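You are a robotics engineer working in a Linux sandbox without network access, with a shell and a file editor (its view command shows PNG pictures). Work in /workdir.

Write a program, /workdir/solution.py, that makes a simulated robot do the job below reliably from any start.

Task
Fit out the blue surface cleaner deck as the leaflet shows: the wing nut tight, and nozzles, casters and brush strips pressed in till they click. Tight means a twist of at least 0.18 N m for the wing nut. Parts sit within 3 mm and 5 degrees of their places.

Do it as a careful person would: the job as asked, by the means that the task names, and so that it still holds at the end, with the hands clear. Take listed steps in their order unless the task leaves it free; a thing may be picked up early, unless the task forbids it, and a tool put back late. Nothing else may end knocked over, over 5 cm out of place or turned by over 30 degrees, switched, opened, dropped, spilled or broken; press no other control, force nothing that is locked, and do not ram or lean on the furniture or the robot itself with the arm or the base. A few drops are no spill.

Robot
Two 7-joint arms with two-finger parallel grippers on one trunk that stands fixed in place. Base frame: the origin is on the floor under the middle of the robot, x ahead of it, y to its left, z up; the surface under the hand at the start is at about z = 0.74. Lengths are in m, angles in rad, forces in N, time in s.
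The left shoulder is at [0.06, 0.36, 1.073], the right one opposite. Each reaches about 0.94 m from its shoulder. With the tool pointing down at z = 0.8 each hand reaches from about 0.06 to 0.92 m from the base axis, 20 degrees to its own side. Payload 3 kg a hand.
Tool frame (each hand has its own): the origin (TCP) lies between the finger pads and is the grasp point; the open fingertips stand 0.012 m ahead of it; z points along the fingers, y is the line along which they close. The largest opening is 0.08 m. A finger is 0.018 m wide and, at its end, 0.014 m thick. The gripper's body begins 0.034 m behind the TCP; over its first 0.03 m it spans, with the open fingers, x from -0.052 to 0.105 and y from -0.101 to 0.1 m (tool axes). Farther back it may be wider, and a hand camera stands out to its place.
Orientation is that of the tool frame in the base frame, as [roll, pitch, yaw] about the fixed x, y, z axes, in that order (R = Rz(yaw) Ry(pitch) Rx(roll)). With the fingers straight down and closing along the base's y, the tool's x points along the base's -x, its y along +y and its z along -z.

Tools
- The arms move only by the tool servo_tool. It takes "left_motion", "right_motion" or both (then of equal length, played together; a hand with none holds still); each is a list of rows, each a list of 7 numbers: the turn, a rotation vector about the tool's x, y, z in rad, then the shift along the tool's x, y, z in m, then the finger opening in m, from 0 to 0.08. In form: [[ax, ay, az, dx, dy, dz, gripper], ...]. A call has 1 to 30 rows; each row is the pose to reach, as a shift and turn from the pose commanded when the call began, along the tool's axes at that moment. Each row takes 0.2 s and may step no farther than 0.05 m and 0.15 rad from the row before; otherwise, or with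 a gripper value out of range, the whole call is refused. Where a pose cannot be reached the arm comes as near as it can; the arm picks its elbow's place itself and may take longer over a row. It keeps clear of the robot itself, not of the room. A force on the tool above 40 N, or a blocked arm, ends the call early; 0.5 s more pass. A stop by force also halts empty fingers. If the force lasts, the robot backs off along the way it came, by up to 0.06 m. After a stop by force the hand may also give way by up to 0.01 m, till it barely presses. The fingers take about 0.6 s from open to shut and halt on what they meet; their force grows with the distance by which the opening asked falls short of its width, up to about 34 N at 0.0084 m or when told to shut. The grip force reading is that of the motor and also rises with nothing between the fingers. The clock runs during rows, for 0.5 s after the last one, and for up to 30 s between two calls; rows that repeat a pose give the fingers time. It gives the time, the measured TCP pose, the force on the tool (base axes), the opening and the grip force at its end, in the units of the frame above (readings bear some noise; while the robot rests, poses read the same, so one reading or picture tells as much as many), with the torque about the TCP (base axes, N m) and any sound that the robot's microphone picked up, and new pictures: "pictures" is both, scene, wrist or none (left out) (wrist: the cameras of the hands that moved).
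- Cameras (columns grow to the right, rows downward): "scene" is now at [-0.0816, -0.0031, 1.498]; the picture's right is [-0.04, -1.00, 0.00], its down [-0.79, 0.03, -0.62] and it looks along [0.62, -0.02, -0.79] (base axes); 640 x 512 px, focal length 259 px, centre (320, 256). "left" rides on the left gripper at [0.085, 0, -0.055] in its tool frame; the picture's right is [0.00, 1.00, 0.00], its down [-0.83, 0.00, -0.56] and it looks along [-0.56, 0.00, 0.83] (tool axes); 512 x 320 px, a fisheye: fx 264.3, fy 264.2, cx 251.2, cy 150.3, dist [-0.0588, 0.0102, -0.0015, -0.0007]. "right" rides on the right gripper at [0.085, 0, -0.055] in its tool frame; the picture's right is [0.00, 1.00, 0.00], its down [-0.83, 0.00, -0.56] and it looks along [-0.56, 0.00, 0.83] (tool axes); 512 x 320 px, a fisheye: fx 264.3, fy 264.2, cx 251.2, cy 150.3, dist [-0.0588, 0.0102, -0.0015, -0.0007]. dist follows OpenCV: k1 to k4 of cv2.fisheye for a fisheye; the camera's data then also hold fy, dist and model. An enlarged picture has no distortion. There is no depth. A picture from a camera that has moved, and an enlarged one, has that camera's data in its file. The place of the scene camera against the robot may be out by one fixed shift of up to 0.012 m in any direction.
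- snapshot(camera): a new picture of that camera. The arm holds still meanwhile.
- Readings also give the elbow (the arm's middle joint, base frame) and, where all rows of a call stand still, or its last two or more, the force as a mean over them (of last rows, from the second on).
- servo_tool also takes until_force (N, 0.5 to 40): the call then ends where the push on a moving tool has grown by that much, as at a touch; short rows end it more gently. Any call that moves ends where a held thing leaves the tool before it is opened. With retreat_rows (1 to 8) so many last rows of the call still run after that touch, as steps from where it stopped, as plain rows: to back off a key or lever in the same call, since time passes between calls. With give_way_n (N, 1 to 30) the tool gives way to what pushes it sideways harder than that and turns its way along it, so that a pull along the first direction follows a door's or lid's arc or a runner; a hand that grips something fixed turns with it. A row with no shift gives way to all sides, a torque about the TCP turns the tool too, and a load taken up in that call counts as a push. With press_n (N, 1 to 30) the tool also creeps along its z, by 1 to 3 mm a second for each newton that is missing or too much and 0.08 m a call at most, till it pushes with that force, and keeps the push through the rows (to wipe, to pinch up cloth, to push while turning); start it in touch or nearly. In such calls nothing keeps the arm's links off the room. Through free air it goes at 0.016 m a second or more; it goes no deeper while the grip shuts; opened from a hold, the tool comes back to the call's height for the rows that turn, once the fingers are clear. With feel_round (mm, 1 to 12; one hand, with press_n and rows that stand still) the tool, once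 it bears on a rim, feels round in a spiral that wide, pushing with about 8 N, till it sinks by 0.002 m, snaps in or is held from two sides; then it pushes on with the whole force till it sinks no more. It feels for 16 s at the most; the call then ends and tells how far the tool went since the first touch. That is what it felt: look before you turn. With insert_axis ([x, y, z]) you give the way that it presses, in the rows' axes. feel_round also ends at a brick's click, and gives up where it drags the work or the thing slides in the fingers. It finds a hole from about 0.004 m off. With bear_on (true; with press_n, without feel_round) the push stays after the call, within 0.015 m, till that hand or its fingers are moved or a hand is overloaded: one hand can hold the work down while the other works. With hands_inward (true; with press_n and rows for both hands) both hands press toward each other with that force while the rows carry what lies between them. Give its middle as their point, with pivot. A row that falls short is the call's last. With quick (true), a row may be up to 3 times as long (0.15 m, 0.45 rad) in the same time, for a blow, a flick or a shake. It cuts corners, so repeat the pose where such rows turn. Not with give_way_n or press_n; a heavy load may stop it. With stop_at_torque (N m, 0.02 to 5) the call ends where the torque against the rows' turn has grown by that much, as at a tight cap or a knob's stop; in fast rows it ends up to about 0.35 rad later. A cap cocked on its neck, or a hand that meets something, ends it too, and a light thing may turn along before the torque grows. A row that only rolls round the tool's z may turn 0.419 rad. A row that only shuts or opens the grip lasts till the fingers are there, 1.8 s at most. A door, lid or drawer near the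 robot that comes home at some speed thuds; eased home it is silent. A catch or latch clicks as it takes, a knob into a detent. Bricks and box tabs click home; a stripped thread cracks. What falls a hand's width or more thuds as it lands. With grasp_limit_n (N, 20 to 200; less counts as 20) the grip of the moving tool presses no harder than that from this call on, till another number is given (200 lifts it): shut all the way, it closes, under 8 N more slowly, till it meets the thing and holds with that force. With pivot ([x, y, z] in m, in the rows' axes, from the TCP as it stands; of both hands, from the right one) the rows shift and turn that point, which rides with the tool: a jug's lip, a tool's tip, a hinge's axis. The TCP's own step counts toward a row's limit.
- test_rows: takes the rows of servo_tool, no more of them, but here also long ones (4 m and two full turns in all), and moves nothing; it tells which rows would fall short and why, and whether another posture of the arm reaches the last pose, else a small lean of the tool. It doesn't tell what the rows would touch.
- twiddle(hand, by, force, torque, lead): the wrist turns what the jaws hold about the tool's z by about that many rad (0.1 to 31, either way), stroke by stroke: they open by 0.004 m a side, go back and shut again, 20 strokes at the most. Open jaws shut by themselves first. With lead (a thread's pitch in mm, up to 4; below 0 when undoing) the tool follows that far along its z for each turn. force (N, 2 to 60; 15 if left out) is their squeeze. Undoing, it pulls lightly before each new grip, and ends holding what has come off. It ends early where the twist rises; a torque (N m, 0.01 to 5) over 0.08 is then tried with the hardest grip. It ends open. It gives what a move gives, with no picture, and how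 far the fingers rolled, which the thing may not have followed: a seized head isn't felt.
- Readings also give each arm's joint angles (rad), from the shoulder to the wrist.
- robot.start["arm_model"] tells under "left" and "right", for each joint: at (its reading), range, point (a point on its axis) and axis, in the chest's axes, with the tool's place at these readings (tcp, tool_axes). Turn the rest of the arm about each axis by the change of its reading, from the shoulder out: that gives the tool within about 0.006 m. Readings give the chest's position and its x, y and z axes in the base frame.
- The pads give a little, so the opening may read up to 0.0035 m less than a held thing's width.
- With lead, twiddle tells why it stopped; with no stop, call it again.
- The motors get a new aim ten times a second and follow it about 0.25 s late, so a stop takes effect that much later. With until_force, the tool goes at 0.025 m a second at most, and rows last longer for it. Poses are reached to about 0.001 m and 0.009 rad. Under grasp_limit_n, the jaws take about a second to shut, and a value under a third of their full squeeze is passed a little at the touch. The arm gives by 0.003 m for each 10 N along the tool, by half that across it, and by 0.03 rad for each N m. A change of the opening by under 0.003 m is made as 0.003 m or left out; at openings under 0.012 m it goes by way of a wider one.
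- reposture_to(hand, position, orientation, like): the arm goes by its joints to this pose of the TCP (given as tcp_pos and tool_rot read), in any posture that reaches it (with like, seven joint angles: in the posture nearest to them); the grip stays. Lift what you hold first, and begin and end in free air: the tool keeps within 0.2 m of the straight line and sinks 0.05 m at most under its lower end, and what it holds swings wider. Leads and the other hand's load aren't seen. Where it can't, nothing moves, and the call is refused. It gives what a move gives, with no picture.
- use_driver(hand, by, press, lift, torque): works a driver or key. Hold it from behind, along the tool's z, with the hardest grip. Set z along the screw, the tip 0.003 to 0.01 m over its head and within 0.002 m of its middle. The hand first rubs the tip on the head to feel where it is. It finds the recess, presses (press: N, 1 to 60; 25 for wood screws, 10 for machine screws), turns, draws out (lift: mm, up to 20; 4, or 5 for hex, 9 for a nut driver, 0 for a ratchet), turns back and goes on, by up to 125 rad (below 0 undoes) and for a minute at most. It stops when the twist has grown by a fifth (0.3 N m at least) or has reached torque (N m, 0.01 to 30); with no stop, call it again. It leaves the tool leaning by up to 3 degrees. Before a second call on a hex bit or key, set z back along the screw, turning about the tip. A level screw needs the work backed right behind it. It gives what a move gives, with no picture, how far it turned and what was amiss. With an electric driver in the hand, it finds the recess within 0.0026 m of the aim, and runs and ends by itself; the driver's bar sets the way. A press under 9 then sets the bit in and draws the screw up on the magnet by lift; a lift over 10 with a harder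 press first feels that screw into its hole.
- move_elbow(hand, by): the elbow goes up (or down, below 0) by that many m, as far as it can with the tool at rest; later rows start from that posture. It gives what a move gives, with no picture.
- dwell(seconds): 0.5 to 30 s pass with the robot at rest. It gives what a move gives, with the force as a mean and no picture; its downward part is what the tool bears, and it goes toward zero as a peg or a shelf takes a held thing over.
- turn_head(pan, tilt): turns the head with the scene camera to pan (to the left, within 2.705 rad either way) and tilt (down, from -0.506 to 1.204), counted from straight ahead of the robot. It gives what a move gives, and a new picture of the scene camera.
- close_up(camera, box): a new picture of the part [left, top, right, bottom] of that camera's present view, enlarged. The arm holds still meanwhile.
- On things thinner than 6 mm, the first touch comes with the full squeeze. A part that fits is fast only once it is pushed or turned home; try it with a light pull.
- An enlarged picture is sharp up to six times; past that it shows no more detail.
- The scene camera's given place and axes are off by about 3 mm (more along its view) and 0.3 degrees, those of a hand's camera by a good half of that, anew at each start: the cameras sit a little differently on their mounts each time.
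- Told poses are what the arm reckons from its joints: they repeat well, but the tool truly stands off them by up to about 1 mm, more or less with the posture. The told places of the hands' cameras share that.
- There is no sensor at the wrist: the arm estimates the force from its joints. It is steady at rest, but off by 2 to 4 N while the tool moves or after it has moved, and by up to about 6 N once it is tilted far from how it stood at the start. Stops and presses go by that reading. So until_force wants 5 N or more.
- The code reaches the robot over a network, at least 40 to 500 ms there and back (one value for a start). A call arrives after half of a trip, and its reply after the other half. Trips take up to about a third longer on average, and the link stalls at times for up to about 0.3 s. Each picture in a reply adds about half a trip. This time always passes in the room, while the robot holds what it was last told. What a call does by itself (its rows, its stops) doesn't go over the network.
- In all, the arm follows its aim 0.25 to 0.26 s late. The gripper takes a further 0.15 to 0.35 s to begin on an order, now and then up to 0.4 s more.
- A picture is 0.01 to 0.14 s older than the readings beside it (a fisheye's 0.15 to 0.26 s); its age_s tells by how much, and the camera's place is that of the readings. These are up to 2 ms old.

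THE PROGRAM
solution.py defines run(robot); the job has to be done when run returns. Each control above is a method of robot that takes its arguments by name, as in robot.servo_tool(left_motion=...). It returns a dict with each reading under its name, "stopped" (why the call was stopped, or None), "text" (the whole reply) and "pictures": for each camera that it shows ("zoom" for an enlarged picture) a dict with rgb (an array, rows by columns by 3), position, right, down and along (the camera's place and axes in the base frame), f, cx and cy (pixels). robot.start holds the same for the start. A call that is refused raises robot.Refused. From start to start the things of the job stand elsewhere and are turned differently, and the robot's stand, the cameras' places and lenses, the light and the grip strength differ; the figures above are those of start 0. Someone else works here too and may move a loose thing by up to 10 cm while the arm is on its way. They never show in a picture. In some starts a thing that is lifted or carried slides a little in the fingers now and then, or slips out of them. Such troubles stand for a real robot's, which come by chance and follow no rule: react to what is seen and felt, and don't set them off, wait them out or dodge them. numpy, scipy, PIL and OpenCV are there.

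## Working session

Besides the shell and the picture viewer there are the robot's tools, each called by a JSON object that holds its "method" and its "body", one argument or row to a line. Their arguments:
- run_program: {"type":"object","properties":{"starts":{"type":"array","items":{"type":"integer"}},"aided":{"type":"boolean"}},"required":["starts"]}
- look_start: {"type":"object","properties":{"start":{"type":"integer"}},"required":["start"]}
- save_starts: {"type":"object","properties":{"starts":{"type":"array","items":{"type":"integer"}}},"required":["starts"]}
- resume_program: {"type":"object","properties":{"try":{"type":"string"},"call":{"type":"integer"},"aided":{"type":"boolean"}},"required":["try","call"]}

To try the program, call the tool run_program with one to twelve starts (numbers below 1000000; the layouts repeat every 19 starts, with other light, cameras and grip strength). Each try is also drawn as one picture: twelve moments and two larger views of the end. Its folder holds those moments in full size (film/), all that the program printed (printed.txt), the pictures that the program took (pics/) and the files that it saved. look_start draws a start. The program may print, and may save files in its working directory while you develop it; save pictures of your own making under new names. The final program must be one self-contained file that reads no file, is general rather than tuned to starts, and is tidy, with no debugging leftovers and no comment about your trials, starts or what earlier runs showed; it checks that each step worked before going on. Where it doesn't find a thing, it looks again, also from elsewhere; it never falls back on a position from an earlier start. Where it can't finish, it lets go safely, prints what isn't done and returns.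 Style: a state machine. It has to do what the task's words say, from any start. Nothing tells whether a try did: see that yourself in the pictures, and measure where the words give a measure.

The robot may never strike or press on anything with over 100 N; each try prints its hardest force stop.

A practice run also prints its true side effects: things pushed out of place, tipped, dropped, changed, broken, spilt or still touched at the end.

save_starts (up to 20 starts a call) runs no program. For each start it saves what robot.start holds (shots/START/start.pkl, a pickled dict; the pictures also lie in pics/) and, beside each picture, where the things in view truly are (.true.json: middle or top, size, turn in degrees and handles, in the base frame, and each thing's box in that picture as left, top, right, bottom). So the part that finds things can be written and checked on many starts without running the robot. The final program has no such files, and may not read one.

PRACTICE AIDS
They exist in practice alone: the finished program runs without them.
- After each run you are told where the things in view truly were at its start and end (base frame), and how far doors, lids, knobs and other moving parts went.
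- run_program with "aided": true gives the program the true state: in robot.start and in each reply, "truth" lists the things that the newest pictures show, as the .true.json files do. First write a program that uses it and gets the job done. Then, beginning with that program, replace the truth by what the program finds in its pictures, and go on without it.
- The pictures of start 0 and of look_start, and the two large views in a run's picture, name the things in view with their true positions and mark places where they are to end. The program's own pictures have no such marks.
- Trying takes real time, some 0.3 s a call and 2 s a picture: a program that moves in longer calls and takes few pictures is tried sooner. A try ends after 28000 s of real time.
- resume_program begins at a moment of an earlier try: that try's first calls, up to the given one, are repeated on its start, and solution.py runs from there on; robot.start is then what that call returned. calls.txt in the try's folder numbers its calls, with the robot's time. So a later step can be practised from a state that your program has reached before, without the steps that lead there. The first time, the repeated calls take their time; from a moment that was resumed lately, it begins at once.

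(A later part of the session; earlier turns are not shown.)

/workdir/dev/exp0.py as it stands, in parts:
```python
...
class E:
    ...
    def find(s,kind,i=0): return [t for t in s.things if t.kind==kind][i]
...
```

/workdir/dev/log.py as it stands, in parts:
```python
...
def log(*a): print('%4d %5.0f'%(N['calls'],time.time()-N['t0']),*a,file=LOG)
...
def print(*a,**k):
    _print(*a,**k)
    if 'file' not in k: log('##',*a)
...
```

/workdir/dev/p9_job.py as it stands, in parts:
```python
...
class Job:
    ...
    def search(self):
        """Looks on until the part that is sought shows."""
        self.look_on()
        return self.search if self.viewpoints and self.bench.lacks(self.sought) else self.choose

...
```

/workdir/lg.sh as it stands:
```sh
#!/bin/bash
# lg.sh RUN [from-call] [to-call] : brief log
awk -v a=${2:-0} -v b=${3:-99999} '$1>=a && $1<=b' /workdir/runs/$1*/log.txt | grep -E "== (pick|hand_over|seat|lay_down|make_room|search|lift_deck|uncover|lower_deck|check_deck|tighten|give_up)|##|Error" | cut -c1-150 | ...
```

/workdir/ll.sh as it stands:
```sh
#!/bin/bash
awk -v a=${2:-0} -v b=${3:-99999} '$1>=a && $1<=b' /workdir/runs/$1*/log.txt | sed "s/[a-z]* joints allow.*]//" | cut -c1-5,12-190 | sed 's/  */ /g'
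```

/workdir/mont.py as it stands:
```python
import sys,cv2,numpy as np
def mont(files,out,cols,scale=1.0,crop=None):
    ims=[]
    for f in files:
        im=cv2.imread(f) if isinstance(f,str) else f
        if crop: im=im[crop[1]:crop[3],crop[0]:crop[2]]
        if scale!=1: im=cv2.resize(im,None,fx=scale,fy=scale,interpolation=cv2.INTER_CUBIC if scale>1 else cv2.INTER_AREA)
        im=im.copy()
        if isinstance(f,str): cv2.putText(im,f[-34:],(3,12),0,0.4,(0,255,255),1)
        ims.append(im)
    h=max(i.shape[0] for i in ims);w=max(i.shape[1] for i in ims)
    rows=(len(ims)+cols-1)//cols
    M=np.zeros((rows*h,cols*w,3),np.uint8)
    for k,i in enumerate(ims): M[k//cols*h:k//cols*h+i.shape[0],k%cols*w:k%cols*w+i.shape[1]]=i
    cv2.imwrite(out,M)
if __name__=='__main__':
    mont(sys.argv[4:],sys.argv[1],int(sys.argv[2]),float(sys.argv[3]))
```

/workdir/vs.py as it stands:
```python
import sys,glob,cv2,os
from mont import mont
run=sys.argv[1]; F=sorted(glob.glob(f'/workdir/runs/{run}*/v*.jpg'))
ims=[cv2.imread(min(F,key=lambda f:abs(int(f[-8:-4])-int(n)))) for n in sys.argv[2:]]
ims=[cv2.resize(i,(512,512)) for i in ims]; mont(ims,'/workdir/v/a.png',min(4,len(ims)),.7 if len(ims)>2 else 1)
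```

{"method": "run_program", "body": {
  "starts": [22,27,28,29]
}}

```text
start 22: the program ran to its end; ended at 1614 s after 662 calls; force stops 1, the hardest at 40 N; side effects: none; picture: runs/051_start22/film.png
truly, at the start (base frame, m): ball bearing middle [0.733, -0.293, 0.744], turned -24.0 degrees; spray bar middle [0.58, -0.495, 0.749], turned 0.0 degrees; wing nut middle [0.453, -0.435, 0.747], turned 105.0 degrees; cleaner nozzle middle [0.475, -0.378, 0.75], turned -148.0 degrees; cleaner nozzle middle [0.502, -0.449, 0.75], turned 41.0 degrees; stem caster middle [0.456, -0.296, 0.753], turned -1.0 degrees; stem caster middle [0.411, -0.316, 0.753], turned 157.0 degrees; stem caster middle [0.381, -0.425, 0.753], turned -135.0 degrees; stem caster middle [0.495, -0.558, 0.753], turned 154.0 degrees; brush strip middle [0.557, 0.061, 0.758], turned -4.0 degrees; brush strip middle [0.544, 0.131, 0.758], turned 1.0 degrees; brush strip middle [0.59, 0.203, 0.758], turned 6.0 degrees; brush strip middle [0.483, 0.307, 0.758], turned -163.0 degrees; cleaner deck middle [0.565, -0.12, 0.79], turned -90.0 degrees; new piston middle [0.53, 0.415, 0.772], turned -90.0 degrees; parts block middle [0.595, -0.375, 0.751], turned -90.0 degrees
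truly, at the end (base frame, m): ball bearing middle [0.565, -0.12, 0.796], turned -2.0 degrees; spray bar middle [0.564, -0.12, 0.81], turned 90.0 degrees; wing nut middle [0.564, -0.12, 0.827], turned 81.0 degrees; cleaner nozzle middle [0.564, -0.028, 0.82], turned -179.0 degrees; cleaner nozzle middle [0.564, -0.212, 0.82], turned -170.0 degrees; stem caster middle [0.447, -0.242, 0.82], turned -90.0 degrees; stem caster middle [0.682, -0.242, 0.82], turned -90.0 degrees; stem caster middle [0.447, -0.007, 0.82], turned -91.0 degrees; stem caster middle [0.681, -0.007, 0.82], turned -91.0 degrees; brush strip middle [0.454, -0.12, 0.827], turned 90.0 degrees; brush strip middle [0.675, -0.12, 0.827], turned -90.0 degrees; brush strip middle [0.564, -0.009, 0.827], turned -1.0 degrees; brush strip middle [0.564, -0.23, 0.827], turned -180.0 degrees; pressure knob middle [0.59, 0.58, 0.825], turned -90.0 degrees; scrap tray middle [0.56, 0.78, 0.753], turned -90.0 degrees
bearing fitted
bar fitted
nut fitted
nozzle fitted
nozzle fitted
pick: the caster has slipped out of the right hand
hand_over: the caster has slid in the fingers
caster fitted
caster fitted
caster fitted
caster fitted
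strip fitted
strip fitted
strip fitted
seat: the strip does not show as it should in the left hand
strip fitted
all parts are fitted

start 27: the program ran to its end; ended at 1203 s after 596 calls; force stops 0; side effects: none; picture: runs/051_start27/film.png
truly, at the start (base frame, m): ball bearing middle [0.577, -0.212, 0.744], turned 34.0 degrees; spray bar middle [0.486, -0.471, 0.749], turned 150.0 degrees; wing nut middle [0.442, -0.1, 0.747], turned -35.0 degrees; cleaner nozzle middle [0.459, -0.256, 0.75], turned 42.0 degrees; cleaner nozzle middle [0.839, -0.403, 0.75], turned 74.0 degrees; stem caster middle [0.514, -0.36, 0.753], turned -179.0 degrees; stem caster middle [0.431, -0.372, 0.753], turned 88.0 degrees; stem caster middle [0.849, -0.305, 0.753], turned -32.0 degrees; stem caster middle [0.67, -0.433, 0.753], turned -85.0 degrees; brush strip middle [0.585, 0.128, 0.758], turned -3.0 degrees; brush strip middle [0.61, 0.188, 0.758], turned 0.0 degrees; brush strip middle [0.61, 0.238, 0.758], turned 0.0 degrees; brush strip middle [0.649, 0.361, 0.758], turned 0.0 degrees; parts block middle [0.645, -0.325, 0.751], turned -90.0 degrees; cleaner deck middle [0.615, -0.07, 0.79], turned -90.0 degrees; new piston middle [0.58, 0.465, 0.772], turned -90.0 degrees
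truly, at the end (base frame, m): ball bearing middle [0.615, -0.069, 0.796], turned 161.0 degrees; spray bar middle [0.615, -0.069, 0.81], turned -90.0 degrees; wing nut middle [0.615, -0.069, 0.827], turned 63.0 degrees; cleaner nozzle middle [0.616, -0.161, 0.82], turned -166.0 degrees; cleaner nozzle middle [0.615, 0.023, 0.82], turned 153.0 degrees; stem caster middle [0.498, 0.044, 0.82], turned -90.0 degrees; stem caster middle [0.732, -0.191, 0.82], turned -90.0 degrees; stem caster middle [0.498, -0.191, 0.82], turned -90.0 degrees; stem caster middle [0.732, 0.044, 0.82], turned -90.0 degrees; brush strip middle [0.504, -0.069, 0.827], turned 89.0 degrees; brush strip middle [0.726, -0.069, 0.827], turned -90.0 degrees; brush strip middle [0.615, 0.042, 0.827], turned 0.0 degrees; brush strip middle [0.615, -0.18, 0.827], turned 180.0 degrees; pressure knob middle [0.64, 0.63, 0.825], turned -90.0 degrees; ceramic plunger middle [0.301, -0.99, 0.76], turned -180.0 degrees; ceramic plunger middle [0.243, -0.99, 0.76], turned -180.0 degrees
pick: the bearing lies otherwise than it seemed
bearing fitted
bar fitted
pick: the nut lies otherwise than it seemed
nut fitted
nozzle fitted
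pick: the right arm finds no clear way
nozzle fitted
caster fitted
caster fitted
caster fitted
caster fitted
strip fitted
strip fitted
strip fitted
pick: the fingers did not get hold of the strip
strip fitted
all parts are fitted

start 28: the program ran to its end; ended at 1639 s after 616 calls; force stops 0; side effects: none; picture: runs/051_start28/film.png
truly, at the start (base frame, m): ball bearing middle [0.331, -0.091, 0.744], turned 106.0 degrees; spray bar middle [0.56, -0.383, 0.749], turned -2.0 degrees; wing nut middle [0.405, -0.261, 0.747], turned 89.0 degrees; cleaner nozzle middle [0.361, -0.239, 0.75], turned -69.0 degrees; cleaner nozzle middle [0.705, -0.327, 0.75], turned 41.0 degrees; stem caster middle [0.391, -0.402, 0.753], turned 170.0 degrees; stem caster middle [0.499, -0.187, 0.753], turned -81.0 degrees; stem caster middle [0.689, -0.218, 0.753], turned 15.0 degrees; stem caster middle [0.424, -0.194, 0.753], turned 100.0 degrees; brush strip middle [0.559, 0.173, 0.758], turned 5.0 degrees; brush strip middle [0.51, 0.238, 0.758], turned 0.0 degrees; brush strip middle [0.527, 0.318, 0.758], turned -7.0 degrees; brush strip middle [0.475, 0.404, 0.758], turned -180.0 degrees; parts block middle [0.545, -0.275, 0.751], turned -90.0 degrees; new piston middle [0.48, 0.515, 0.772], turned -90.0 degrees; cleaner deck middle [0.515, -0.02, 0.79], turned -90.0 degrees
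truly, at the end (base frame, m): ball bearing middle [0.516, -0.02, 0.796], turned 113.0 degrees; spray bar middle [0.516, -0.02, 0.81], turned 90.0 degrees; wing nut middle [0.516, -0.02, 0.827], turned 49.0 degrees; cleaner nozzle middle [0.516, 0.072, 0.82], turned 165.0 degrees; cleaner nozzle middle [0.516, -0.112, 0.82], turned 0.0 degrees; stem caster middle [0.633, 0.092, 0.82], turned -90.0 degrees; stem caster middle [0.398, -0.142, 0.82], turned -90.0 degrees; stem caster middle [0.633, -0.142, 0.82], turned -90.0 degrees; stem caster middle [0.398, 0.092, 0.82], turned -90.0 degrees; brush strip middle [0.405, -0.02, 0.827], turned 90.0 degrees; brush strip middle [0.515, 0.09, 0.827], turned -1.0 degrees; brush strip middle [0.626, -0.02, 0.827], turned -90.0 degrees; brush strip middle [0.516, -0.131, 0.827], turned -180.0 degrees; pressure knob middle [0.54, 0.68, 0.825], turned -90.0 degrees; new piston middle [0.48, 0.515, 0.772], turned -90.0 degrees; piston collar middle [0.48, 0.515, 0.747], turned -90.0 degrees
bearing fitted
bar fitted
pick: the right arm finds no clear way
nut fitted
nozzle fitted
nozzle fitted
caster fitted
pick: the left hand did not get where it was sent
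caster fitted
pick: the left hand did not get where it was sent
pick: the right arm finds no clear way
pick: the caster is not where it was
caster fitted
caster fitted
strip fitted
strip fitted
strip fitted
strip fitted
all parts are fitted

start 29: the program ran to its end; ended at 1568 s after 689 calls; force stops 0; side effects: none; picture: runs/051_start29/film.png
truly, at the start (base frame, m): ball bearing middle [0.695, -0.078, 0.744], turned -29.0 degrees; spray bar middle [0.618, -0.458, 0.749], turned 3.0 degrees; wing nut middle [0.381, -0.264, 0.747], turned -174.0 degrees; cleaner nozzle middle [0.677, -0.399, 0.75], turned -169.0 degrees; cleaner nozzle middle [0.389, -0.45, 0.75], turned 23.0 degrees; stem caster middle [0.695, -0.276, 0.753], turned -48.0 degrees; stem caster middle [0.385, -0.352, 0.753], turned 106.0 degrees; stem caster middle [0.521, -0.519, 0.753], turned -107.0 degrees; stem caster middle [0.521, -0.244, 0.753], turned -106.0 degrees; brush strip middle [0.4, 0.12, 0.758], turned 0.0 degrees; brush strip middle [0.443, 0.382, 0.758], turned 3.0 degrees; brush strip middle [0.616, 0.213, 0.758], turned -5.0 degrees; brush strip middle [0.531, 0.288, 0.758], turned -2.0 degrees; cleaner deck middle [0.515, -0.07, 0.79], turned -90.0 degrees; parts block middle [0.545, -0.325, 0.751], turned -90.0 degrees
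truly, at the end (base frame, m): ball bearing middle [0.515, -0.069, 0.796], turned -18.0 degrees; spray bar middle [0.516, -0.069, 0.81], turned 90.0 degrees; wing nut middle [0.515, -0.07, 0.827], turned 28.0 degrees; cleaner nozzle middle [0.516, 0.023, 0.82], turned 150.0 degrees; cleaner nozzle middle [0.516, -0.161, 0.82], turned 104.0 degrees; stem caster middle [0.398, 0.043, 0.82], turned -90.0 degrees; stem caster middle [0.633, -0.192, 0.82], turned -89.0 degrees; stem caster middle [0.633, 0.043, 0.82], turned -90.0 degrees; stem caster middle [0.398, -0.192, 0.82], turned -90.0 degrees; brush strip middle [0.405, -0.07, 0.827], turned 90.0 degrees; brush strip middle [0.515, -0.18, 0.827], turned -179.0 degrees; brush strip middle [0.626, -0.07, 0.827], turned -90.0 degrees; brush strip middle [0.516, 0.041, 0.827], turned 0.0 degrees; pressure knob middle [0.54, 0.63, 0.825], turned -90.0 degrees; scrap tray middle [0.51, 0.83, 0.753], turned -90.0 degrees; new piston middle [0.48, 0.465, 0.772], turned -90.0 degrees
bearing fitted
bar fitted
nut fitted
nozzle fitted
nozzle fitted
caster fitted
caster fitted
hand_over: the caster has slid in the fingers
caster fitted
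caster fitted
strip fitted
strip fitted
strip fitted
strip fitted
all parts are fitted
```

```bash
cd /workdir; sort -k2 -n -r /tmp/mon.txt | head -3; grep -h -B7 "did not get where\|did not get hold\|does not show as" runs/051_start2[278]/log.txt | cut -c1-230; grep -h "stopped" runs/051_start22/log.txt | grep -v "changed by\|torque" | cut -c1-300
```

```text
 619  2069 == seat strip left tilt 0 cost 0.7 at [0.44, -0.144, 0.837] spot [126.0, 24.0, 20.0] w 8 
 620  2075        servo l  dt 2.9 [0.512, 0.1695, 0.9808] F [-0.6, -0.6, -2.3] Tz -0.26 w 0.0067 j7 -0.859 
 621  2078        repos l  dt 2.5 [0.4817, 0.0096, 0.9277] F [0.3, -0.8, -1.7] Tz -0.1 w 0.0067 j7 -2.028 
 622  2082        repos l  dt 2.5 [0.4396, -0.1447, 0.9802] F [-1.0, 0.7, -1.9] Tz -0.18 w 0.0066 j7 -3.213 
 623  2084        servo l  dt 1.4 [0.4424, -0.1442, 0.8679] F [3.6, -0.6, 3.5] Tz -0.13 w 0.0074 j7 -3.122 
 624  2086        servo l  dt 1.3 [0.4421, -0.144, 0.8676] F [8.4, -1.5, 4.7] Tz -0.08 w 0.0075 j7 -3.131 
 625  2093      view 625 backing 0.46/0.46/0.43 [ 0.458 -0.136  0.855]
 625  2093 ## seat: the strip does not show as it should in the left hand
--
 535  1373        servo l  dt 1.6 [0.5851, 0.1807, 0.8317] F [-2.1, 0.8, 0.8] Tz 0.13 w 0.0798 j7 -0.742 
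 536  1374      view 536 strip 0.57/0.57/1.00 [0.585 0.13  0.758]
 537  1376        servo l  dt 1.8 [0.5871, 0.1598, 0.7987] F [-1.5, -0.4, 0.8] Tz 0.01 w 0.0164 j7 -0.775 
 538  1377        servo l {'until_force': 10} dt 1.6 [0.5888, 0.1534, 0.7858] F [0.4, 0.2, 2.2] Tz -0.02 w 0.0164 j7 -0.787 stopped in row 1 (left hand): the force on the tool changed by as much as was asked; the comman
 539  1378        servo l  dt 0.8 [0.5879, 0.1532, 0.7855] F [-0.6, 0.1, 1.5] Tz 0.0 w 0.0164 j7 -0.791 
 540  1379        servo l  dt 1.6 [0.5839, 0.1808, 0.8388] F [-2.4, 0.7, 0.5] Tz 0.0 w 0.0164 j7 -0.733 
 540  1379    -  strip [0.585 0.13  0.758]
 540  1379 ## pick: the fingers did not get hold of the strip
--
 297   848 ## caster fitted
 297   848 == next_step
 297   848 == choose
 297   897 == pick caster left tilt 43 cost 7.4 at [0.392, -0.205, 0.756] spot [0.0, 0.0, -10.0] w 10 
 298   919        servo l  dt 31.6 [0.6326, 0.0961, 0.9798] F [0.7, -0.8, -0.6] Tz -0.14 w 0.0338 j7 -1.131 
 299   921        repos l  dt 2.3 [0.3516, -0.2105, 0.9802] F [-1.1, -1.9, 1.8] Tz -0.15 w 0.0338 j7 -1.112 
 300   922        servo l  dt 0.8 [0.352, -0.2106, 0.9698] F [-1.2, -2.1, 0.5] Tz -0.09 w 0.0338 j7 -1.101  left hand out of reach, approached as far as the arm can: row 1 (row 1: the arm would meet the other arm; short by 0.025 m
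 300   922 ## pick: the left hand did not get where it was sent
--
 347  1095 ## caster fitted
 347  1095 == next_step
 347  1095 == choose
 347  1138 == pick caster left tilt 43 cost 7.4 at [0.392, -0.205, 0.756] spot [0.0, 0.0, -10.0] w 10 
 348  1156        servo l  dt 31.7 [0.5987, -0.1436, 0.9796] F [-0.8, -3.2, 2.6] Tz 0.01 w 0.0456 j7 -1.367 
 349  1158        repos l  dt 2.3 [0.3519, -0.2107, 0.98] F [-1.2, -3.6, 1.9] Tz 0.02 w 0.0456 j7 -1.121 
 350  1159        servo l  dt 0.9 [0.3518, -0.2109, 0.9695] F [-1.5, -2.2, 0.6] Tz -0.04 w 0.0456 j7 -1.105  left hand out of reach, approached as far as the arm can: row 1 (row 1: the arm would meet the other arm; short by 0.025 
 350  1159 ## pick: the left hand did not get where it was sent
  88   241        servo r {'press_n': 10, 'feel_round': 4} dt 2.7 [0.5655, -0.1201, 0.8142] F [-0.2, 1.0, 2.3] Tz -0.07 w 0.0258 j7 -1.091 stopped in row 6 (right hand): it sank and bears again, or is held from two sides; the commande the right tool went since the first touch: [-0.0009, -0.0002, -0.
 129   355        servo l {'press_n': 10, 'feel_round': 4} dt 7.0 [0.5659, -0.1204, 0.84] F [0.9, -0.9, 0.9] Tz -0.11 w 0.0141 j7 0.384 stopped in row 6 (left hand): it sank and bears again, or is held from two sides; the commanded the left tool went since the first touch: [-0.0006, 0.0003, -0.004]
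 183   500        servo r {'until_force': 10} dt 1.8 [0.4658, -0.3853, 0.7546] F [-3.8, 1.1, 14.8] Tz 0.01 w 0.0248 j7 -0.337 stopped in row 2 (right hand): the force on the tool passed its limit at 40 N (the readings are
 276   730        servo l {'press_n': 10, 'feel_round': 4} dt 2.5 [0.5642, -0.2119, 0.8388] F [0.8, -0.7, 2.3] Tz -0.08 w 0.0195 j7 -1.593 stopped in row 6 (left hand): it sank and bears again, or is held from two sides; the commanded the left tool went since the first touch: [-0.0009, 0.0005, -0.00
 295   791        servo r  dt 1.4 [0.4849, -0.5893, 0.8099] F [0.9, 3.4, -0.7] Tz -0.05 w 0.0 j7 -2.1 stopped in row 5 (right hand): the held thing left the tool; the commanded pose is now the meas
 356  1053        servo l {'press_n': 10, 'feel_round': 4} dt 2.7 [0.6804, -0.0079, 0.834] F [-1.7, 0.7, 0.5] Tz -0.18 w 0.0339 j7 -2.576 stopped in row 6 (left hand): it sank and bears again, or is held from two sides; the commanded the left tool went since the first touch: [-0.0019, 0.0003, -0.014sort: cannot read: /tmp/mon.txt: No such file or directory
```

```bash
cd /workdir; ./ll.sh 051_start22 176 190 | cut -c1-200; ./ll.sh 051_start22 612 645 | cut -c1-170; pgrep -a mon; python vs.py 051_start22 181 625 2>&1 | tail -1
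```

```text
 176 repos l dt 3.5 [0.301, 0.68, 1.0797] F [-0.8, -1.1, -1.4] Tz -0.04 w 0.0518 j7 -0.922 
 177 servo l dt 1.8 [0.2988, 0.6799, 1.0799] F [0.8, -1.0, 0.2] Tz -0.02 w 0.0518 j7 -0.925 
 178 repos r dt 3.1 [0.4771, -0.3748, 0.9802] F [0.7, 0.7, -0.5] Tz -0.04 w 0.0486 j7 -0.459 
 179 servo r dt 1.8 [0.4765, -0.3753, 0.8129] F [0.8, 0.3, 0.1] Tz 0.03 w 0.0486 j7 -0.365 
 180 servo r dt 1.3 [0.4766, -0.3753, 0.813] F [0.9, 0.4, 0.1] Tz 0.02 w 0.0797 j7 -0.365 
 181 view 181 nozzle 0.83/0.83/1.00 [ 0.476 -0.378 0.751]
 182 servo r dt 2.0 [0.4708, -0.3824, 0.777] F [-0.6, 0.3, -0.5] Tz -0.02 w 0.0248 j7 -0.356 
 183 servo r {'until_force': 10} dt 1.8 [0.4658, -0.3853, 0.7546] F [-3.8, 1.1, 14.8] Tz 0.01 w 0.0248 j7 -0.337 stopped in row 2 (right hand): the force on the tool passed its 
 184 servo r dt 1.3 [0.4657, -0.3854, 0.7547] F [-0.1, 1.8, 1.0] Tz 0.0 w 0.0077 j7 -0.337 
 184 - nozzle [ 0.476 -0.378 0.751]
 185 servo r dt 1.8 [0.4732, -0.3804, 0.8139] F [1.0, 1.2, -1.3] Tz -0.05 w 0.0077 j7 -0.379 
 185 == route
 185 == hand_over cost 2.2 spot [0.0, 0.0, 7.0] w 21
 186 servo r dt 3.0 [0.4734, -0.3804, 0.9797] F [0.2, 3.2, -0.7] Tz 0.01 w 0.0077 j7 -0.478 
 187 repos r dt 2.8 [0.5056, -0.01, 0.9803] F [1.2, 2.7, 0.4] Tz 0.08 w 0.0077 j7 -1.876 
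 188 servo r dt 1.0 [0.5056, -0.0101, 0.9723] F [0.6, 3.5, 0.3] Tz -0.02 w 0.0077 j7 -1.894 
 189 servo l dt 1.3 [0.2988, 0.6799, 1.0799] F [-1.3, -0.9, 0.4] Tz 0.06 w 0.0798 j7 -0.925 
 190 repos l dt 2.8 [0.5204, 0.413, 1.0471] F [-1.0, -0.3, -1.1] Tz -0.09 w 0.0798 j7 0.115 
 612 + strip [0.501 0.143 0.758] yaw 6 z [-0. -0. 1.]
 612 view 611 strip 0.96/0.96/1.00 leaflet 0.00/0.00/0.00 [0.501 0.143 0.758]
 612 view 612 strip 0.97/0.97/1.00 [0.501 0.143 0.758]
 612 == choose
 612 == pick strip left tilt 0 cost 0.5 at [0.513, 0.169, 0.768] spot [126.0, 24.0, 20.0] w 8 
 613 repos l dt 7.6 [0.5127, 0.1689, 0.9795] F [-0.1, -0.8, -2.1] Tz -0.11 w 0.0795 j7 -0.862 
 614 servo l dt 1.7 [0.5125, 0.17, 0.8286] F [-0.4, 0.1, -0.9] Tz -0.13 w 0.0795 j7 -0.922 
 615 view 615 strip 0.84/0.84/1.00 [0.501 0.143 0.758]
 616 servo l dt 1.9 [0.5133, 0.1686, 0.7906] F [-0.3, -1.6, -1.4] Tz 0.03 w 0.0237 j7 -0.92 
 617 servo l {'until_force': 10} dt 1.8 [0.5129, 0.169, 0.7683] F [-0.3, -1.3, -0.8] Tz 0.1 w 0.0237 j7 -0.948 
 618 servo l dt 1.2 [0.5128, 0.169, 0.7682] F [-0.4, -1.3, -0.8] Tz 0.08 w 0.0078 j7 -0.949 
 618 - strip [0.501 0.143 0.758]
 619 servo l dt 1.9 [0.5131, 0.1692, 0.8276] F [-1.0, -0.1, -1.1] Tz -0.22 w 0.0077 j7 -0.916 
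 619 == route
 619 == seat strip left tilt 0 cost 0.7 at [0.44, -0.144, 0.837] spot [126.0, 24.0, 20.0] w 8 
 620 servo l dt 2.9 [0.512, 0.1695, 0.9808] F [-0.6, -0.6, -2.3] Tz -0.26 w 0.0067 j7 -0.859 
 621 repos l dt 2.5 [0.4817, 0.0096, 0.9277] F [0.3, -0.8, -1.7] Tz -0.1 w 0.0067 j7 -2.028 
 622 repos l dt 2.5 [0.4396, -0.1447, 0.9802] F [-1.0, 0.7, -1.9] Tz -0.18 w 0.0066 j7 -3.213 
 623 servo l dt 1.4 [0.4424, -0.1442, 0.8679] F [3.6, -0.6, 3.5] Tz -0.13 w 0.0074 j7 -3.122 
 624 servo l dt 1.3 [0.4421, -0.144, 0.8676] F [8.4, -1.5, 4.7] Tz -0.08 w 0.0075 j7 -3.131 
 625 view 625 backing 0.46/0.46/0.43 [ 0.458 -0.136 0.855]
 625 ## seat: the strip does not show as it should in the left hand
 625 == recover
 625 == lay_down
 626 servo l dt 9.8 [0.4392, -0.1445, 0.9766] F [0.6, -1.2, -2.3] Tz -0.23 w 0.0067 j7 -3.227 
 627 servo l dt 1.2 [0.4427, -0.1442, 0.9799] F [-0.7, -0.4, -2.7] Tz -0.25 w 0.0067 j7 -3.218 
 628 repos l dt 2.6 [0.5286, 0.1371, 0.9801] F [-0.4, -1.3, -1.6] Tz -0.08 w 0.0067 j7 -2.382 
 629 servo l dt 1.9 [0.5288, 0.1368, 0.8192] F [1.1, -2.5, 3.5] Tz -0.04 w 0.007 j7 -2.377 
 630 servo l dt 1.0 [0.5282, 0.1364, 0.784] F [-1.1, -0.1, 5.0] Tz 0.04 w 0.0066 j7 -2.37 
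 631 servo l {'until_force': 6} dt 1.1 [0.5283, 0.1363, 0.784] F [-1.3, -0.1, -0.6] Tz 0.01 w 0.0066 j7 -2.367 stopped in row 2 (left hand): the force on the tool changed
 632 servo l dt 1.3 [0.5283, 0.1363, 0.784] F [-1.2, -0.2, -1.7] Tz 0.03 w 0.0176 j7 -2.367 
 633 servo l dt 1.6 [0.528, 0.1371, 0.8437] F [-0.7, -1.0, -2.3] Tz -0.41 w 0.0176 j7 -2.368 
 633 - strip [0.502 0.148 0.774]
 633 == choose
 633 == search
 634 servo l dt 3.4 [0.5028, 0.1093, 0.9764] F [-0.7, -3.2, -0.6] Tz -0.05 w 0.0176 j7 -0.688 
 635 servo l dt 1.7 [0.5029, 0.1097, 0.9762] F [-0.6, -2.8, -0.6] Tz -0.06 w 0.08 j7 -0.688 
 635 aim [-0.06 0.27 0.02] left
 637 + strip [0.496 0.148 0.758] yaw -89 z [-0. -0. 1.]
 637 view 636 strip 0.95/0.95/1.00 leaflet 0.00/0.00/0.00 [0.496 0.147 0.758]
 637 view 637 strip 0.97/0.97/1.00 [0.496 0.147 0.758]
 637 == choose
 637 == pick strip left tilt 0 cost 0.6 at [0.472, 0.132, 0.768] spot [126.0, -24.0, 20.0] w 8 
 638 repos l dt 8.3 [0.4712, 0.132, 0.9801] F [-0.2, -2.4, -0.5] Tz -0.13 w 0.08 j7 0.248 
 639 servo l dt 1.7 [0.4716, 0.1321, 0.8283] F [-0.5, -0.1, -1.0] Tz -0.17 w 0.08 j7 0.632 
 640 view 640 strip 0.75/0.75/1.00 [0.496 0.149 0.758]
 641 servo l dt 1.9 [0.4721, 0.1336, 0.7901] F [-0.4, -1.2, -1.4] Tz -0.06 w 0.0237 j7 0.733 
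 642 servo l {'until_force': 10} dt 1.8 [0.4724, 0.1334, 0.7677] F [-0.9, -1.2, -1.4] Tz -0.03 w 0.0237 j7 0.764 
 643 servo l dt 1.2 [0.4723, 0.1334, 0.7677] F [-0.9, -1.0, -1.4] Tz -0.03 w 0.0077 j7 0.766 
 643 - strip [0.496 0.149 0.758]
 644 servo l dt 1.9 [0.4721, 0.1337, 0.8284] F [0.0, -0.3, -3.5] Tz -0.23 w 0.0077 j7 0.634 
 644 == route
 644 == seat strip left tilt 0 cost 0.5 at [0.44, -0.096, 0.837] spot [126.0, -24.0, 20.0] w 8 
 645 servo l dt 3.0 [0.4726, 0.1337, 0.9795] F [-0.4, -1.8, -2.7] Tz -0.24 w 0.0077 j7 0.208 
10068 [kdamond.0]
```

View /workdir/v/a.png

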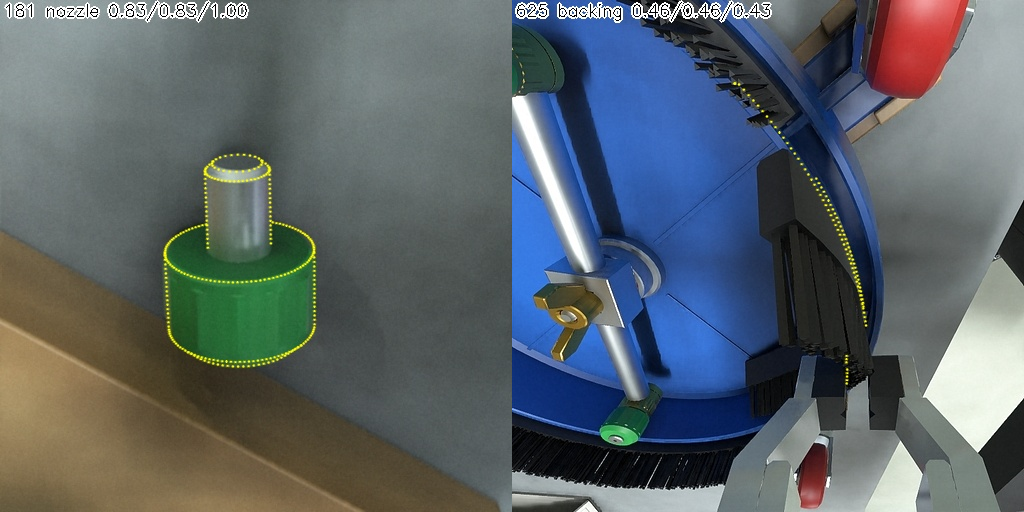

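```bash
cd /workdir; python - <<'EOF'
import glob,re,collections
n=0
for f in sorted(glob.glob('runs/0[45]*/log.txt')):
    if f<'runs/043': continue
    L=open(f).read().split('\n'); st=''
    for i,l in enumerate(L):
        if '==' in l: st=l
        if "until_force': 10" in l and '== pick' in st:
            n+=1
            F=eval(re.search(r'F (\[.*?\])',l)[1])
            if 'stopped' in l or F[2]>7: print(f[5:-8],' '.join(st.split()[3:12]),l.split()[0],re.search(r'dt \S+ (\[.*?\])',l)[1],F,l[l.find('hand)'):][:50] if 'stopped' in l else '')
print(n)
EOF
grep -n "finish" dev/log.py; grep -n "^PAD" -A12 dev/p6_room.py | head -50
```

```text
049_start26 pick strip left tilt 0 cost 0.9 at [0.449, 542 [0.449, 0.4594, 0.7699] [1.3, 1.5, -0.9] hand): the force on the tool changed by as much as
051_start22 pick nozzle right tilt 15 cost 0.1 at [0.464, 183 [0.4658, -0.3853, 0.7546] [-3.8, 1.1, 14.8] hand): the force on the tool passed its limit at 4
051_start27 pick strip left tilt 27 cost 4.0 at [0.589, 538 [0.5888, 0.1534, 0.7858] [0.4, 0.2, 2.2] hand): the force on the tool changed by as much as
284
99:STATES='prepare find_deck survey next_step search choose make_room pick route hand_over lay_down seat tighten recover give_up finish lift_deck uncover lower_deck check_deck tick_off'.split()
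115:PAD = cuboid((-8.9, 8.9), (0,), (-6.2, 12.2)) * MM
116-
117-
118-class Grip:
119-    """The tool's pose in a part's frame.  Only a fitting grip may put the part in its place.
120-
121-    A grip that leans has its pads aslant by that angle, until the part tips as they shut on it.
122-    """
123-
124-    def __init__(self, pose, spot, width, cost, fitting, lean=0.0):
125-        self.pose, self.spot, self.width, self.cost, self.fitting, self.lean = pose, spot, width, cost, fitting, lean
126-
127-    def moved_to(self, pose):
```

```bash
cd /workdir; sed -n 95,135p dev/log.py
```

```text
def thaw(data,robot):
    import io
    U=type('U',(pickle.Unpickler,),dict(persistent_load=lambda s,p:robot if p=='robot' else SHAPES[p]))
    return revive(U(io.BytesIO(data)).load(),{})
STATES='prepare find_deck survey next_step search choose make_room pick route hand_over lay_down seat tighten recover give_up finish lift_deck uncover lower_deck check_deck tick_off'.split()
def state_wrap(name):
    def g(f,s):
        flush(); v=s.visit; info=''
        if name in('pick','seat'): info=(s.thing.kind,v.hand,'tilt %.0f'%(tilt_of(v.tool)/DEG),'cost %.1f'%v.cost,'at',v.tool[:3,3].round(3).tolist(),'spot',(v.grip.spot/MM).round().tolist(),'w %.0f'%(v.grip.width/MM),'aside' if s.aside else '')
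        if name=='hand_over': info=('cost %.1f'%s.handover.cost,'spot',(s.handover.taker.grip.spot/MM).round().tolist(),'w %.0f'%(s.handover.taker.grip.width/MM))
        log('==',name,*info)
        s.rig.reading={k:x for k,x in s.rig.reading.items() if k not in('pictures','truth')}
        s.rig.lenses={c:dict(p,rgb=np.zeros(p['rgb'].shape[:2]+(0,))) for c,p in s.rig.lenses.items()}
        import os; fn='s%04d_%s.pkl'%(N['calls'],name)
        while os.path.exists(fn): fn=fn[:-4]+'2.pkl'
        P(open(fn,'wb')).dump(s)
        if name in STOP: return None
        try: return f(s)
        finally: flush()
    if hasattr(Job,name): wrap(Job,name)(g)
for name in STATES: state_wrap(name)
STOP=(); RESUME=None
def run(robot):
    try: run2(robot)
    except Exception as e:
        log(traceback.format_exc()); tb=[f for f in traceback.extract_tb(e.__traceback__) if f.name not in('_','g','<lambda>')]
        _print('CRASH',repr(e)[:150],[(f.name,f.lineno) for f in tb[-3:]],tb[-1].line[:120])
def run2(robot):
    if RESUME:
        N['calls'],name,data=RESUME; job=thaw(zlib.decompress(base64.b64decode(data)),robot); job.run(getattr(job,name))
    else: job=Job(robot); job.run()
    log('end clock',job.rig.reading['clock'])
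```

{"method": "run_program", "body": {
  "starts": [30,31,32,33]
}}

```text
start 30: the program ran to its end; ended at 1114 s after 608 calls; force stops 0; side effects: none; picture: runs/052_start30/film.png
truly, at the start (base frame, m): ball bearing middle [0.44, -0.265, 0.744], turned 85.0 degrees; spray bar middle [0.648, -0.377, 0.749], turned 177.0 degrees; wing nut middle [0.395, -0.073, 0.747], turned 75.0 degrees; cleaner nozzle middle [0.737, -0.156, 0.75], turned 108.0 degrees; cleaner nozzle middle [0.44, -0.331, 0.75], turned 139.0 degrees; stem caster middle [0.822, -0.307, 0.753], turned -157.0 degrees; stem caster middle [0.653, -0.455, 0.753], turned 93.0 degrees; stem caster middle [0.767, -0.061, 0.753], turned -159.0 degrees; stem caster middle [0.483, -0.454, 0.753], turned -9.0 degrees; brush strip middle [0.469, 0.441, 0.758], turned -173.0 degrees; brush strip middle [0.505, 0.201, 0.758], turned -174.0 degrees; brush strip middle [0.547, 0.282, 0.758], turned 3.0 degrees; brush strip middle [0.481, 0.352, 0.758], turned 0.0 degrees; parts block middle [0.595, -0.275, 0.751], turned -90.0 degrees; cleaner deck middle [0.565, -0.02, 0.79], turned -90.0 degrees; new piston middle [0.53, 0.515, 0.772], turned -90.0 degrees
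truly, at the end (base frame, m): ball bearing middle [0.565, -0.02, 0.796], turned 44.0 degrees; spray bar middle [0.565, -0.02, 0.81], turned -90.0 degrees; wing nut middle [0.565, -0.02, 0.827], turned 27.0 degrees; cleaner nozzle middle [0.565, 0.072, 0.82], turned 98.0 degrees; cleaner nozzle middle [0.565, -0.112, 0.82], turned -135.0 degrees; stem caster middle [0.448, -0.142, 0.82], turned -90.0 degrees; stem caster middle [0.682, -0.142, 0.82], turned -90.0 degrees; stem caster middle [0.447, 0.092, 0.82], turned -90.0 degrees; stem caster middle [0.682, 0.093, 0.82], turned -90.0 degrees; brush strip middle [0.565, 0.091, 0.827], turned 0.0 degrees; brush strip middle [0.454, -0.02, 0.827], turned 91.0 degrees; brush strip middle [0.675, -0.02, 0.827], turned -90.0 degrees; brush strip middle [0.565, -0.131, 0.827], turned 180.0 degrees; pressure knob middle [0.59, 0.68, 0.825], turned -90.0 degrees; ceramic plunger middle [0.251, -0.94, 0.76], turned -180.0 degrees; new piston middle [0.53, 0.515, 0.772], turned -90.0 degrees
bearing fitted
bar fitted
nut fitted
nozzle fitted
nozzle fitted
caster fitted
caster fitted
caster fitted
caster fitted
strip fitted
strip fitted
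strip fitted
pick: the fingers did not get hold of the strip
strip fitted
all parts are fitted

start 31: the program ran to its end; ended at 1573 s after 541 calls; force stops 0; side effects: none; picture: runs/052_start31/film.png
truly, at the start (base frame, m): ball bearing middle [0.389, -0.02, 0.744], turned 101.0 degrees; spray bar middle [0.491, -0.448, 0.749], turned 20.0 degrees; wing nut middle [0.328, -0.258, 0.747], turned -130.0 degrees; cleaner nozzle middle [0.593, -0.246, 0.75], turned -83.0 degrees; cleaner nozzle middle [0.703, -0.367, 0.75], turned 93.0 degrees; stem caster middle [0.393, -0.281, 0.753], turned 112.0 degrees; stem caster middle [0.388, -0.351, 0.753], turned -78.0 degrees; stem caster middle [0.695, -0.265, 0.753], turned 38.0 degrees; stem caster middle [0.312, -0.182, 0.753], turned -57.0 degrees; brush strip middle [0.518, 0.117, 0.758], turned 1.0 degrees; brush strip middle [0.51, 0.188, 0.758], turned 0.0 degrees; brush strip middle [0.553, 0.267, 0.758], turned 16.0 degrees; brush strip middle [0.544, 0.379, 0.758], turned -166.0 degrees; cleaner deck middle [0.515, -0.07, 0.79], turned -90.0 degrees; parts block middle [0.545, -0.325, 0.751], turned -90.0 degrees; leaflet middle [0.83, 0.001, 0.873], turned -93.0 degrees
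truly, at the end (base frame, m): ball bearing middle [0.515, -0.071, 0.796], turned 131.0 degrees; spray bar middle [0.515, -0.07, 0.808], turned 89.0 degrees; wing nut middle [0.515, -0.07, 0.827], turned 27.0 degrees; cleaner nozzle middle [0.593, -0.246, 0.75], turned -83.0 degrees; cleaner nozzle middle [0.694, 0.343, 0.754], turned 5.0 degrees; stem caster middle [0.393, -0.281, 0.753], turned 112.0 degrees; stem caster middle [0.388, -0.351, 0.753], turned -78.0 degrees; stem caster middle [0.695, -0.265, 0.753], turned 38.0 degrees; stem caster middle [0.312, -0.182, 0.753], turned -57.0 degrees; brush strip middle [0.518, 0.117, 0.758], turned 1.0 degrees; brush strip middle [0.51, 0.188, 0.758], turned 0.0 degrees; brush strip middle [0.553, 0.267, 0.758], turned 16.0 degrees; brush strip middle [0.544, 0.379, 0.758], turned -166.0 degrees; pressure knob middle [0.54, 0.63, 0.825], turned -90.0 degrees; scrap tray middle [0.51, 0.83, 0.753], turned -90.0 degrees; new piston middle [0.48, 0.465, 0.772], turned -90.0 degrees
bearing fitted
hand_over: the bar has slid in the fingers
hand_over: the right arm finds no clear way
bar fitted
nut fitted
seat: the nozzle did not go home
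seat: the nozzle did not go home
seat: the nozzle did not go home
seat: the nozzle did not go home
lay_down: the nozzle has slipped out of the left hand
pick: the fingers did not get hold of the nozzle
seat: the nozzle did not go home
seat: the nozzle did not go home
seat: the nozzle did not go home
seat: the nozzle did not go home
pick: the nozzle lies otherwise than it seemed
pick: the nozzle is not where it was
not done: nozzle, nozzle, caster, caster, caster, caster, strip, strip, strip, strip

start 32: the program ran to its end; ended at 1639 s after 672 calls; force stops 0; side effects: none; picture: runs/052_start32/film.png
truly, at the start (base frame, m): ball bearing middle [0.623, -0.448, 0.744], turned -123.0 degrees; spray bar middle [0.58, -0.395, 0.749], turned 0.0 degrees; wing nut middle [0.738, -0.12, 0.747], turned 104.0 degrees; cleaner nozzle middle [0.565, -0.187, 0.75], turned -88.0 degrees; cleaner nozzle middle [0.4, -0.21, 0.75], turned 151.0 degrees; stem caster middle [0.512, -0.464, 0.753], turned 63.0 degrees; stem caster middle [0.507, -0.362, 0.753], turned 89.0 degrees; stem caster middle [0.776, -0.27, 0.753], turned 19.0 degrees; stem caster middle [0.42, -0.301, 0.753], turned -137.0 degrees; brush strip middle [0.53, 0.166, 0.758], turned 2.0 degrees; brush strip middle [0.56, 0.238, 0.758], turned 0.0 degrees; brush strip middle [0.523, 0.316, 0.758], turned 14.0 degrees; brush strip middle [0.634, 0.418, 0.758], turned 178.0 degrees; parts block middle [0.595, -0.275, 0.751], turned -90.0 degrees; cleaner deck middle [0.565, -0.02, 0.79], turned -90.0 degrees; leaflet middle [0.878, 0.06, 0.873], turned -89.0 degrees
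truly, at the end (base frame, m): ball bearing middle [0.565, -0.02, 0.796], turned -120.0 degrees; spray bar middle [0.565, -0.02, 0.81], turned 90.0 degrees; wing nut middle [0.565, -0.02, 0.827], turned 17.0 degrees; cleaner nozzle middle [0.565, 0.072, 0.82], turned 7.0 degrees; cleaner nozzle middle [0.566, -0.112, 0.82], turned -125.0 degrees; stem caster middle [0.683, -0.142, 0.82], turned -90.0 degrees; stem caster middle [0.448, -0.143, 0.82], turned -90.0 degrees; stem caster middle [0.682, 0.093, 0.82], turned -90.0 degrees; stem caster middle [0.447, 0.092, 0.82], turned -90.0 degrees; brush strip middle [0.454, -0.02, 0.827], turned 90.0 degrees; brush strip middle [0.565, 0.09, 0.827], turned 0.0 degrees; brush strip middle [0.565, -0.131, 0.827], turned -180.0 degrees; brush strip middle [0.676, -0.02, 0.827], turned -90.0 degrees; pressure knob middle [0.59, 0.68, 0.825], turned -90.0 degrees; ceramic plunger middle [0.251, -0.94, 0.76], turned -180.0 degrees; new piston middle [0.53, 0.515, 0.772], turned -90.0 degrees
bearing fitted
bar fitted
pick: the nut lies otherwise than it seemed
hand_over: the nut has slid in the fingers
nut fitted
nozzle fitted
nozzle fitted
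caster fitted
pick: the caster has slipped out of the right hand
caster fitted
hand_over: the caster has slipped out of the right hand
caster fitted
caster fitted
strip fitted
strip fitted
strip fitted
pick: the left arm finds no clear way
strip fitted
all parts are fitted

start 33: the program ran to its end; ended at 743 s after 308 calls; force stops 5, the hardest at 40 N; side effects: none; picture: runs/052_start33/film.png
truly, at the start (base frame, m): ball bearing middle [0.328, -0.219, 0.744], turned 43.0 degrees; spray bar middle [0.578, -0.397, 0.749], turned 178.0 degrees; wing nut middle [0.428, -0.381, 0.747], turned -82.0 degrees; cleaner nozzle middle [0.274, 0.056, 0.75], turned -89.0 degrees; cleaner nozzle middle [0.273, -0.22, 0.75], turned 57.0 degrees; stem caster middle [0.334, -0.312, 0.753], turned -43.0 degrees; stem caster middle [0.655, -0.342, 0.753], turned -106.0 degrees; stem caster middle [0.619, -0.258, 0.753], turned 134.0 degrees; stem caster middle [0.441, -0.458, 0.753], turned 78.0 degrees; brush strip middle [0.443, 0.178, 0.758], turned -179.0 degrees; brush strip middle [0.46, 0.238, 0.758], turned 0.0 degrees; brush strip middle [0.46, 0.288, 0.758], turned 0.0 degrees; brush strip middle [0.461, 0.37, 0.758], turned 21.0 degrees; leaflet middle [0.755, 0.059, 0.873], turned -83.0 degrees; cleaner deck middle [0.465, -0.02, 0.79], turned -90.0 degrees; parts block middle [0.495, -0.275, 0.751], turned -90.0 degrees
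truly, at the end (base frame, m): ball bearing middle [0.628, 0.35, 0.744], turned 155.0 degrees; spray bar middle [0.578, -0.397, 0.749], turned 178.0 degrees; wing nut middle [0.428, -0.381, 0.747], turned -82.0 degrees; cleaner nozzle middle [0.274, 0.056, 0.75], turned -89.0 degrees; cleaner nozzle middle [0.273, -0.22, 0.75], turned 57.0 degrees; stem caster middle [0.334, -0.312, 0.753], turned -43.0 degrees; stem caster middle [0.655, -0.342, 0.753], turned -106.0 degrees; stem caster middle [0.619, -0.258, 0.753], turned 134.0 degrees; stem caster middle [0.441, -0.458, 0.753], turned 78.0 degrees; brush strip middle [0.443, 0.178, 0.758], turned -179.0 degrees; brush strip middle [0.46, 0.238, 0.758], turned 0.0 degrees; brush strip middle [0.46, 0.288, 0.758], turned 0.0 degrees; brush strip middle [0.461, 0.37, 0.758], turned 21.0 degrees; pressure knob middle [0.49, 0.68, 0.825], turned -90.0 degrees; new piston middle [0.43, 0.515, 0.772], turned -90.0 degrees; piston collar middle [0.43, 0.515, 0.747], turned -90.0 degrees
seat: the bearing did not go home
seat: the bearing did not go home
seat: the bearing did not go home
seat: the bearing did not go home
seat: the bearing did not go home
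seat: the bearing did not go home
seat: the bearing did not go home
seat: the bearing did not go home
seat: the bearing did not go home
seat: the bearing did not go home
not done: bearing, bar, nut, nozzle, nozzle, caster, caster, caster, caster, strip, strip, strip, strip
```

```bash
cd /workdir; grep -h "mem" runs/052_start3[02]/log.txt | sed -n '1p;6p;13p;14p;27p' | cut -c1-100; ./ll.sh 052_start33 0 200 | grep -n "== seat" | head -2; ./ll.sh 052_start33 0 20 | grep -E "view|\+" | head -12 | cut -c1-200;  ./ll.sh 052_start33 55 110 | cut -c1-190 | sed -n '/== pick/,$p' | head -60
```

```text
  79   221 == tick_off mem ['849044', '740296']
 330   807 == tick_off mem ['849044', '741056']
 604  1482 == tick_off mem ['849044', '741212']
 604  1482 == finish mem ['849044', '741212']
 668  2240 == tick_off mem ['666500', '597228']
94: 60 == seat bearing left tilt 0 cost 0.0 at [0.469, -0.02, 0.804] spot [0.0, 0.0, 5.0] w 32 
127: 76 == seat bearing left tilt 0 cost 0.0 at [0.465, -0.021, 0.805] spot [0.0, 0.0, 5.0] w 32 
 10 + deck [ 0.455 -0.016 0.806] yaw 0 z [-0. -0. 1.]
 10 + cradle [ 0.455 -0.016 0.761] yaw 0 z [-0. -0. 1.]
 11 + leaflet [0.744 0.062 0.872] yaw 7 z [ 0. -0. 1.]
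 12 + leaflet [0.75 0.684 0.872] yaw -0 z [0. 0. 1.]
 12 view 10 deck 0.82/0.82/1.00 [ 0.455 -0.016 0.805]
 12 view 11 leaflet 0.94/0.94/1.00 [0.744 0.062 0.873]
 12 view 12 leaflet 0.76/0.76/1.00 [0.75 0.684 0.872]
 18 + block [ 0.498 -0.274 0.751] yaw 90 z [-0. -0. 1.]
 19 + strip [0.447 0.175 0.758] yaw -88 z [-0. 0. 1.]
```

```bash
cd /workdir; ./lg.sh 052_start31 60 300 | grep -E "==|##|hand|moved" | grep -vE "route|recover|choose|search|next_step" | cut -c1-150 | head -50
```

```text
 69 218 == make_room
 69 229 == pick bearing right tilt 47 cost 3.9 at [0.385, -0.019, 0.756] spot [0.0, 0.0, 5.0] w 32 aside
 78 258 == lay_down
 92 301 == pick bearing right tilt 0 cost 0.1 at [0.793, -0.278, 0.753] spot [0.0, 0.0, 5.0] w 32 
 101 319 == seat bearing right tilt 0 cost 0.0 at [0.515, -0.069, 0.806] spot [0.0, 0.0, 5.0] w 32 
 117 362 ## bearing fitted
 117 364 == pick bar right tilt 0 cost 2.1 at [0.538, -0.43, 0.753] spot [50.0, 0.0, 8.0] w 12 
 126 381 == hand_over cost 1.9 spot [0.0, 0.0, 8.0] w 26
 139 416 ## hand_over: the bar has slid in the fingers
 139 417 == hand_over cost 1.9 spot [0.0, 0.0, 8.0] w 26
 139 428 ## hand_over: the right arm finds no clear way
 139 429 == hand_over cost 2.0 spot [0.0, 0.0, 8.0] w 26
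 159 488 == seat bar left tilt 2 cost 0.0 at [0.515, -0.07, 0.816] spot [0.0, 0.0, 8.0] w 26 
 171 519 ## bar fitted
 171 520 == pick nut left tilt 1 cost 3.4 at [0.33, -0.26, 0.754] spot [0.0, 0.0, 7.0] w 15 
 181 536 == hand_over cost 3.2 spot [0.0, 0.0, 16.0] w 40
 203 598 == seat nut right tilt 21 cost 1.3 at [0.515, -0.069, 0.834] spot [0.0, 0.0, 16.0] w 40 
 215 619 == tighten
 257 760 ## nut fitted
 257 765 == pick nozzle right tilt 16 cost 0.1 at [0.704, -0.353, 0.755] spot [0.0, 0.0, -7.0] w 9 
 268 784 == hand_over cost 1.7 spot [0.0, 0.0, 7.0] w 21
 287 836 == seat nozzle left tilt 2 cost 0.0 at [0.515, 0.021, 0.834] spot [0.0, 0.0, 7.0] w 21 
```

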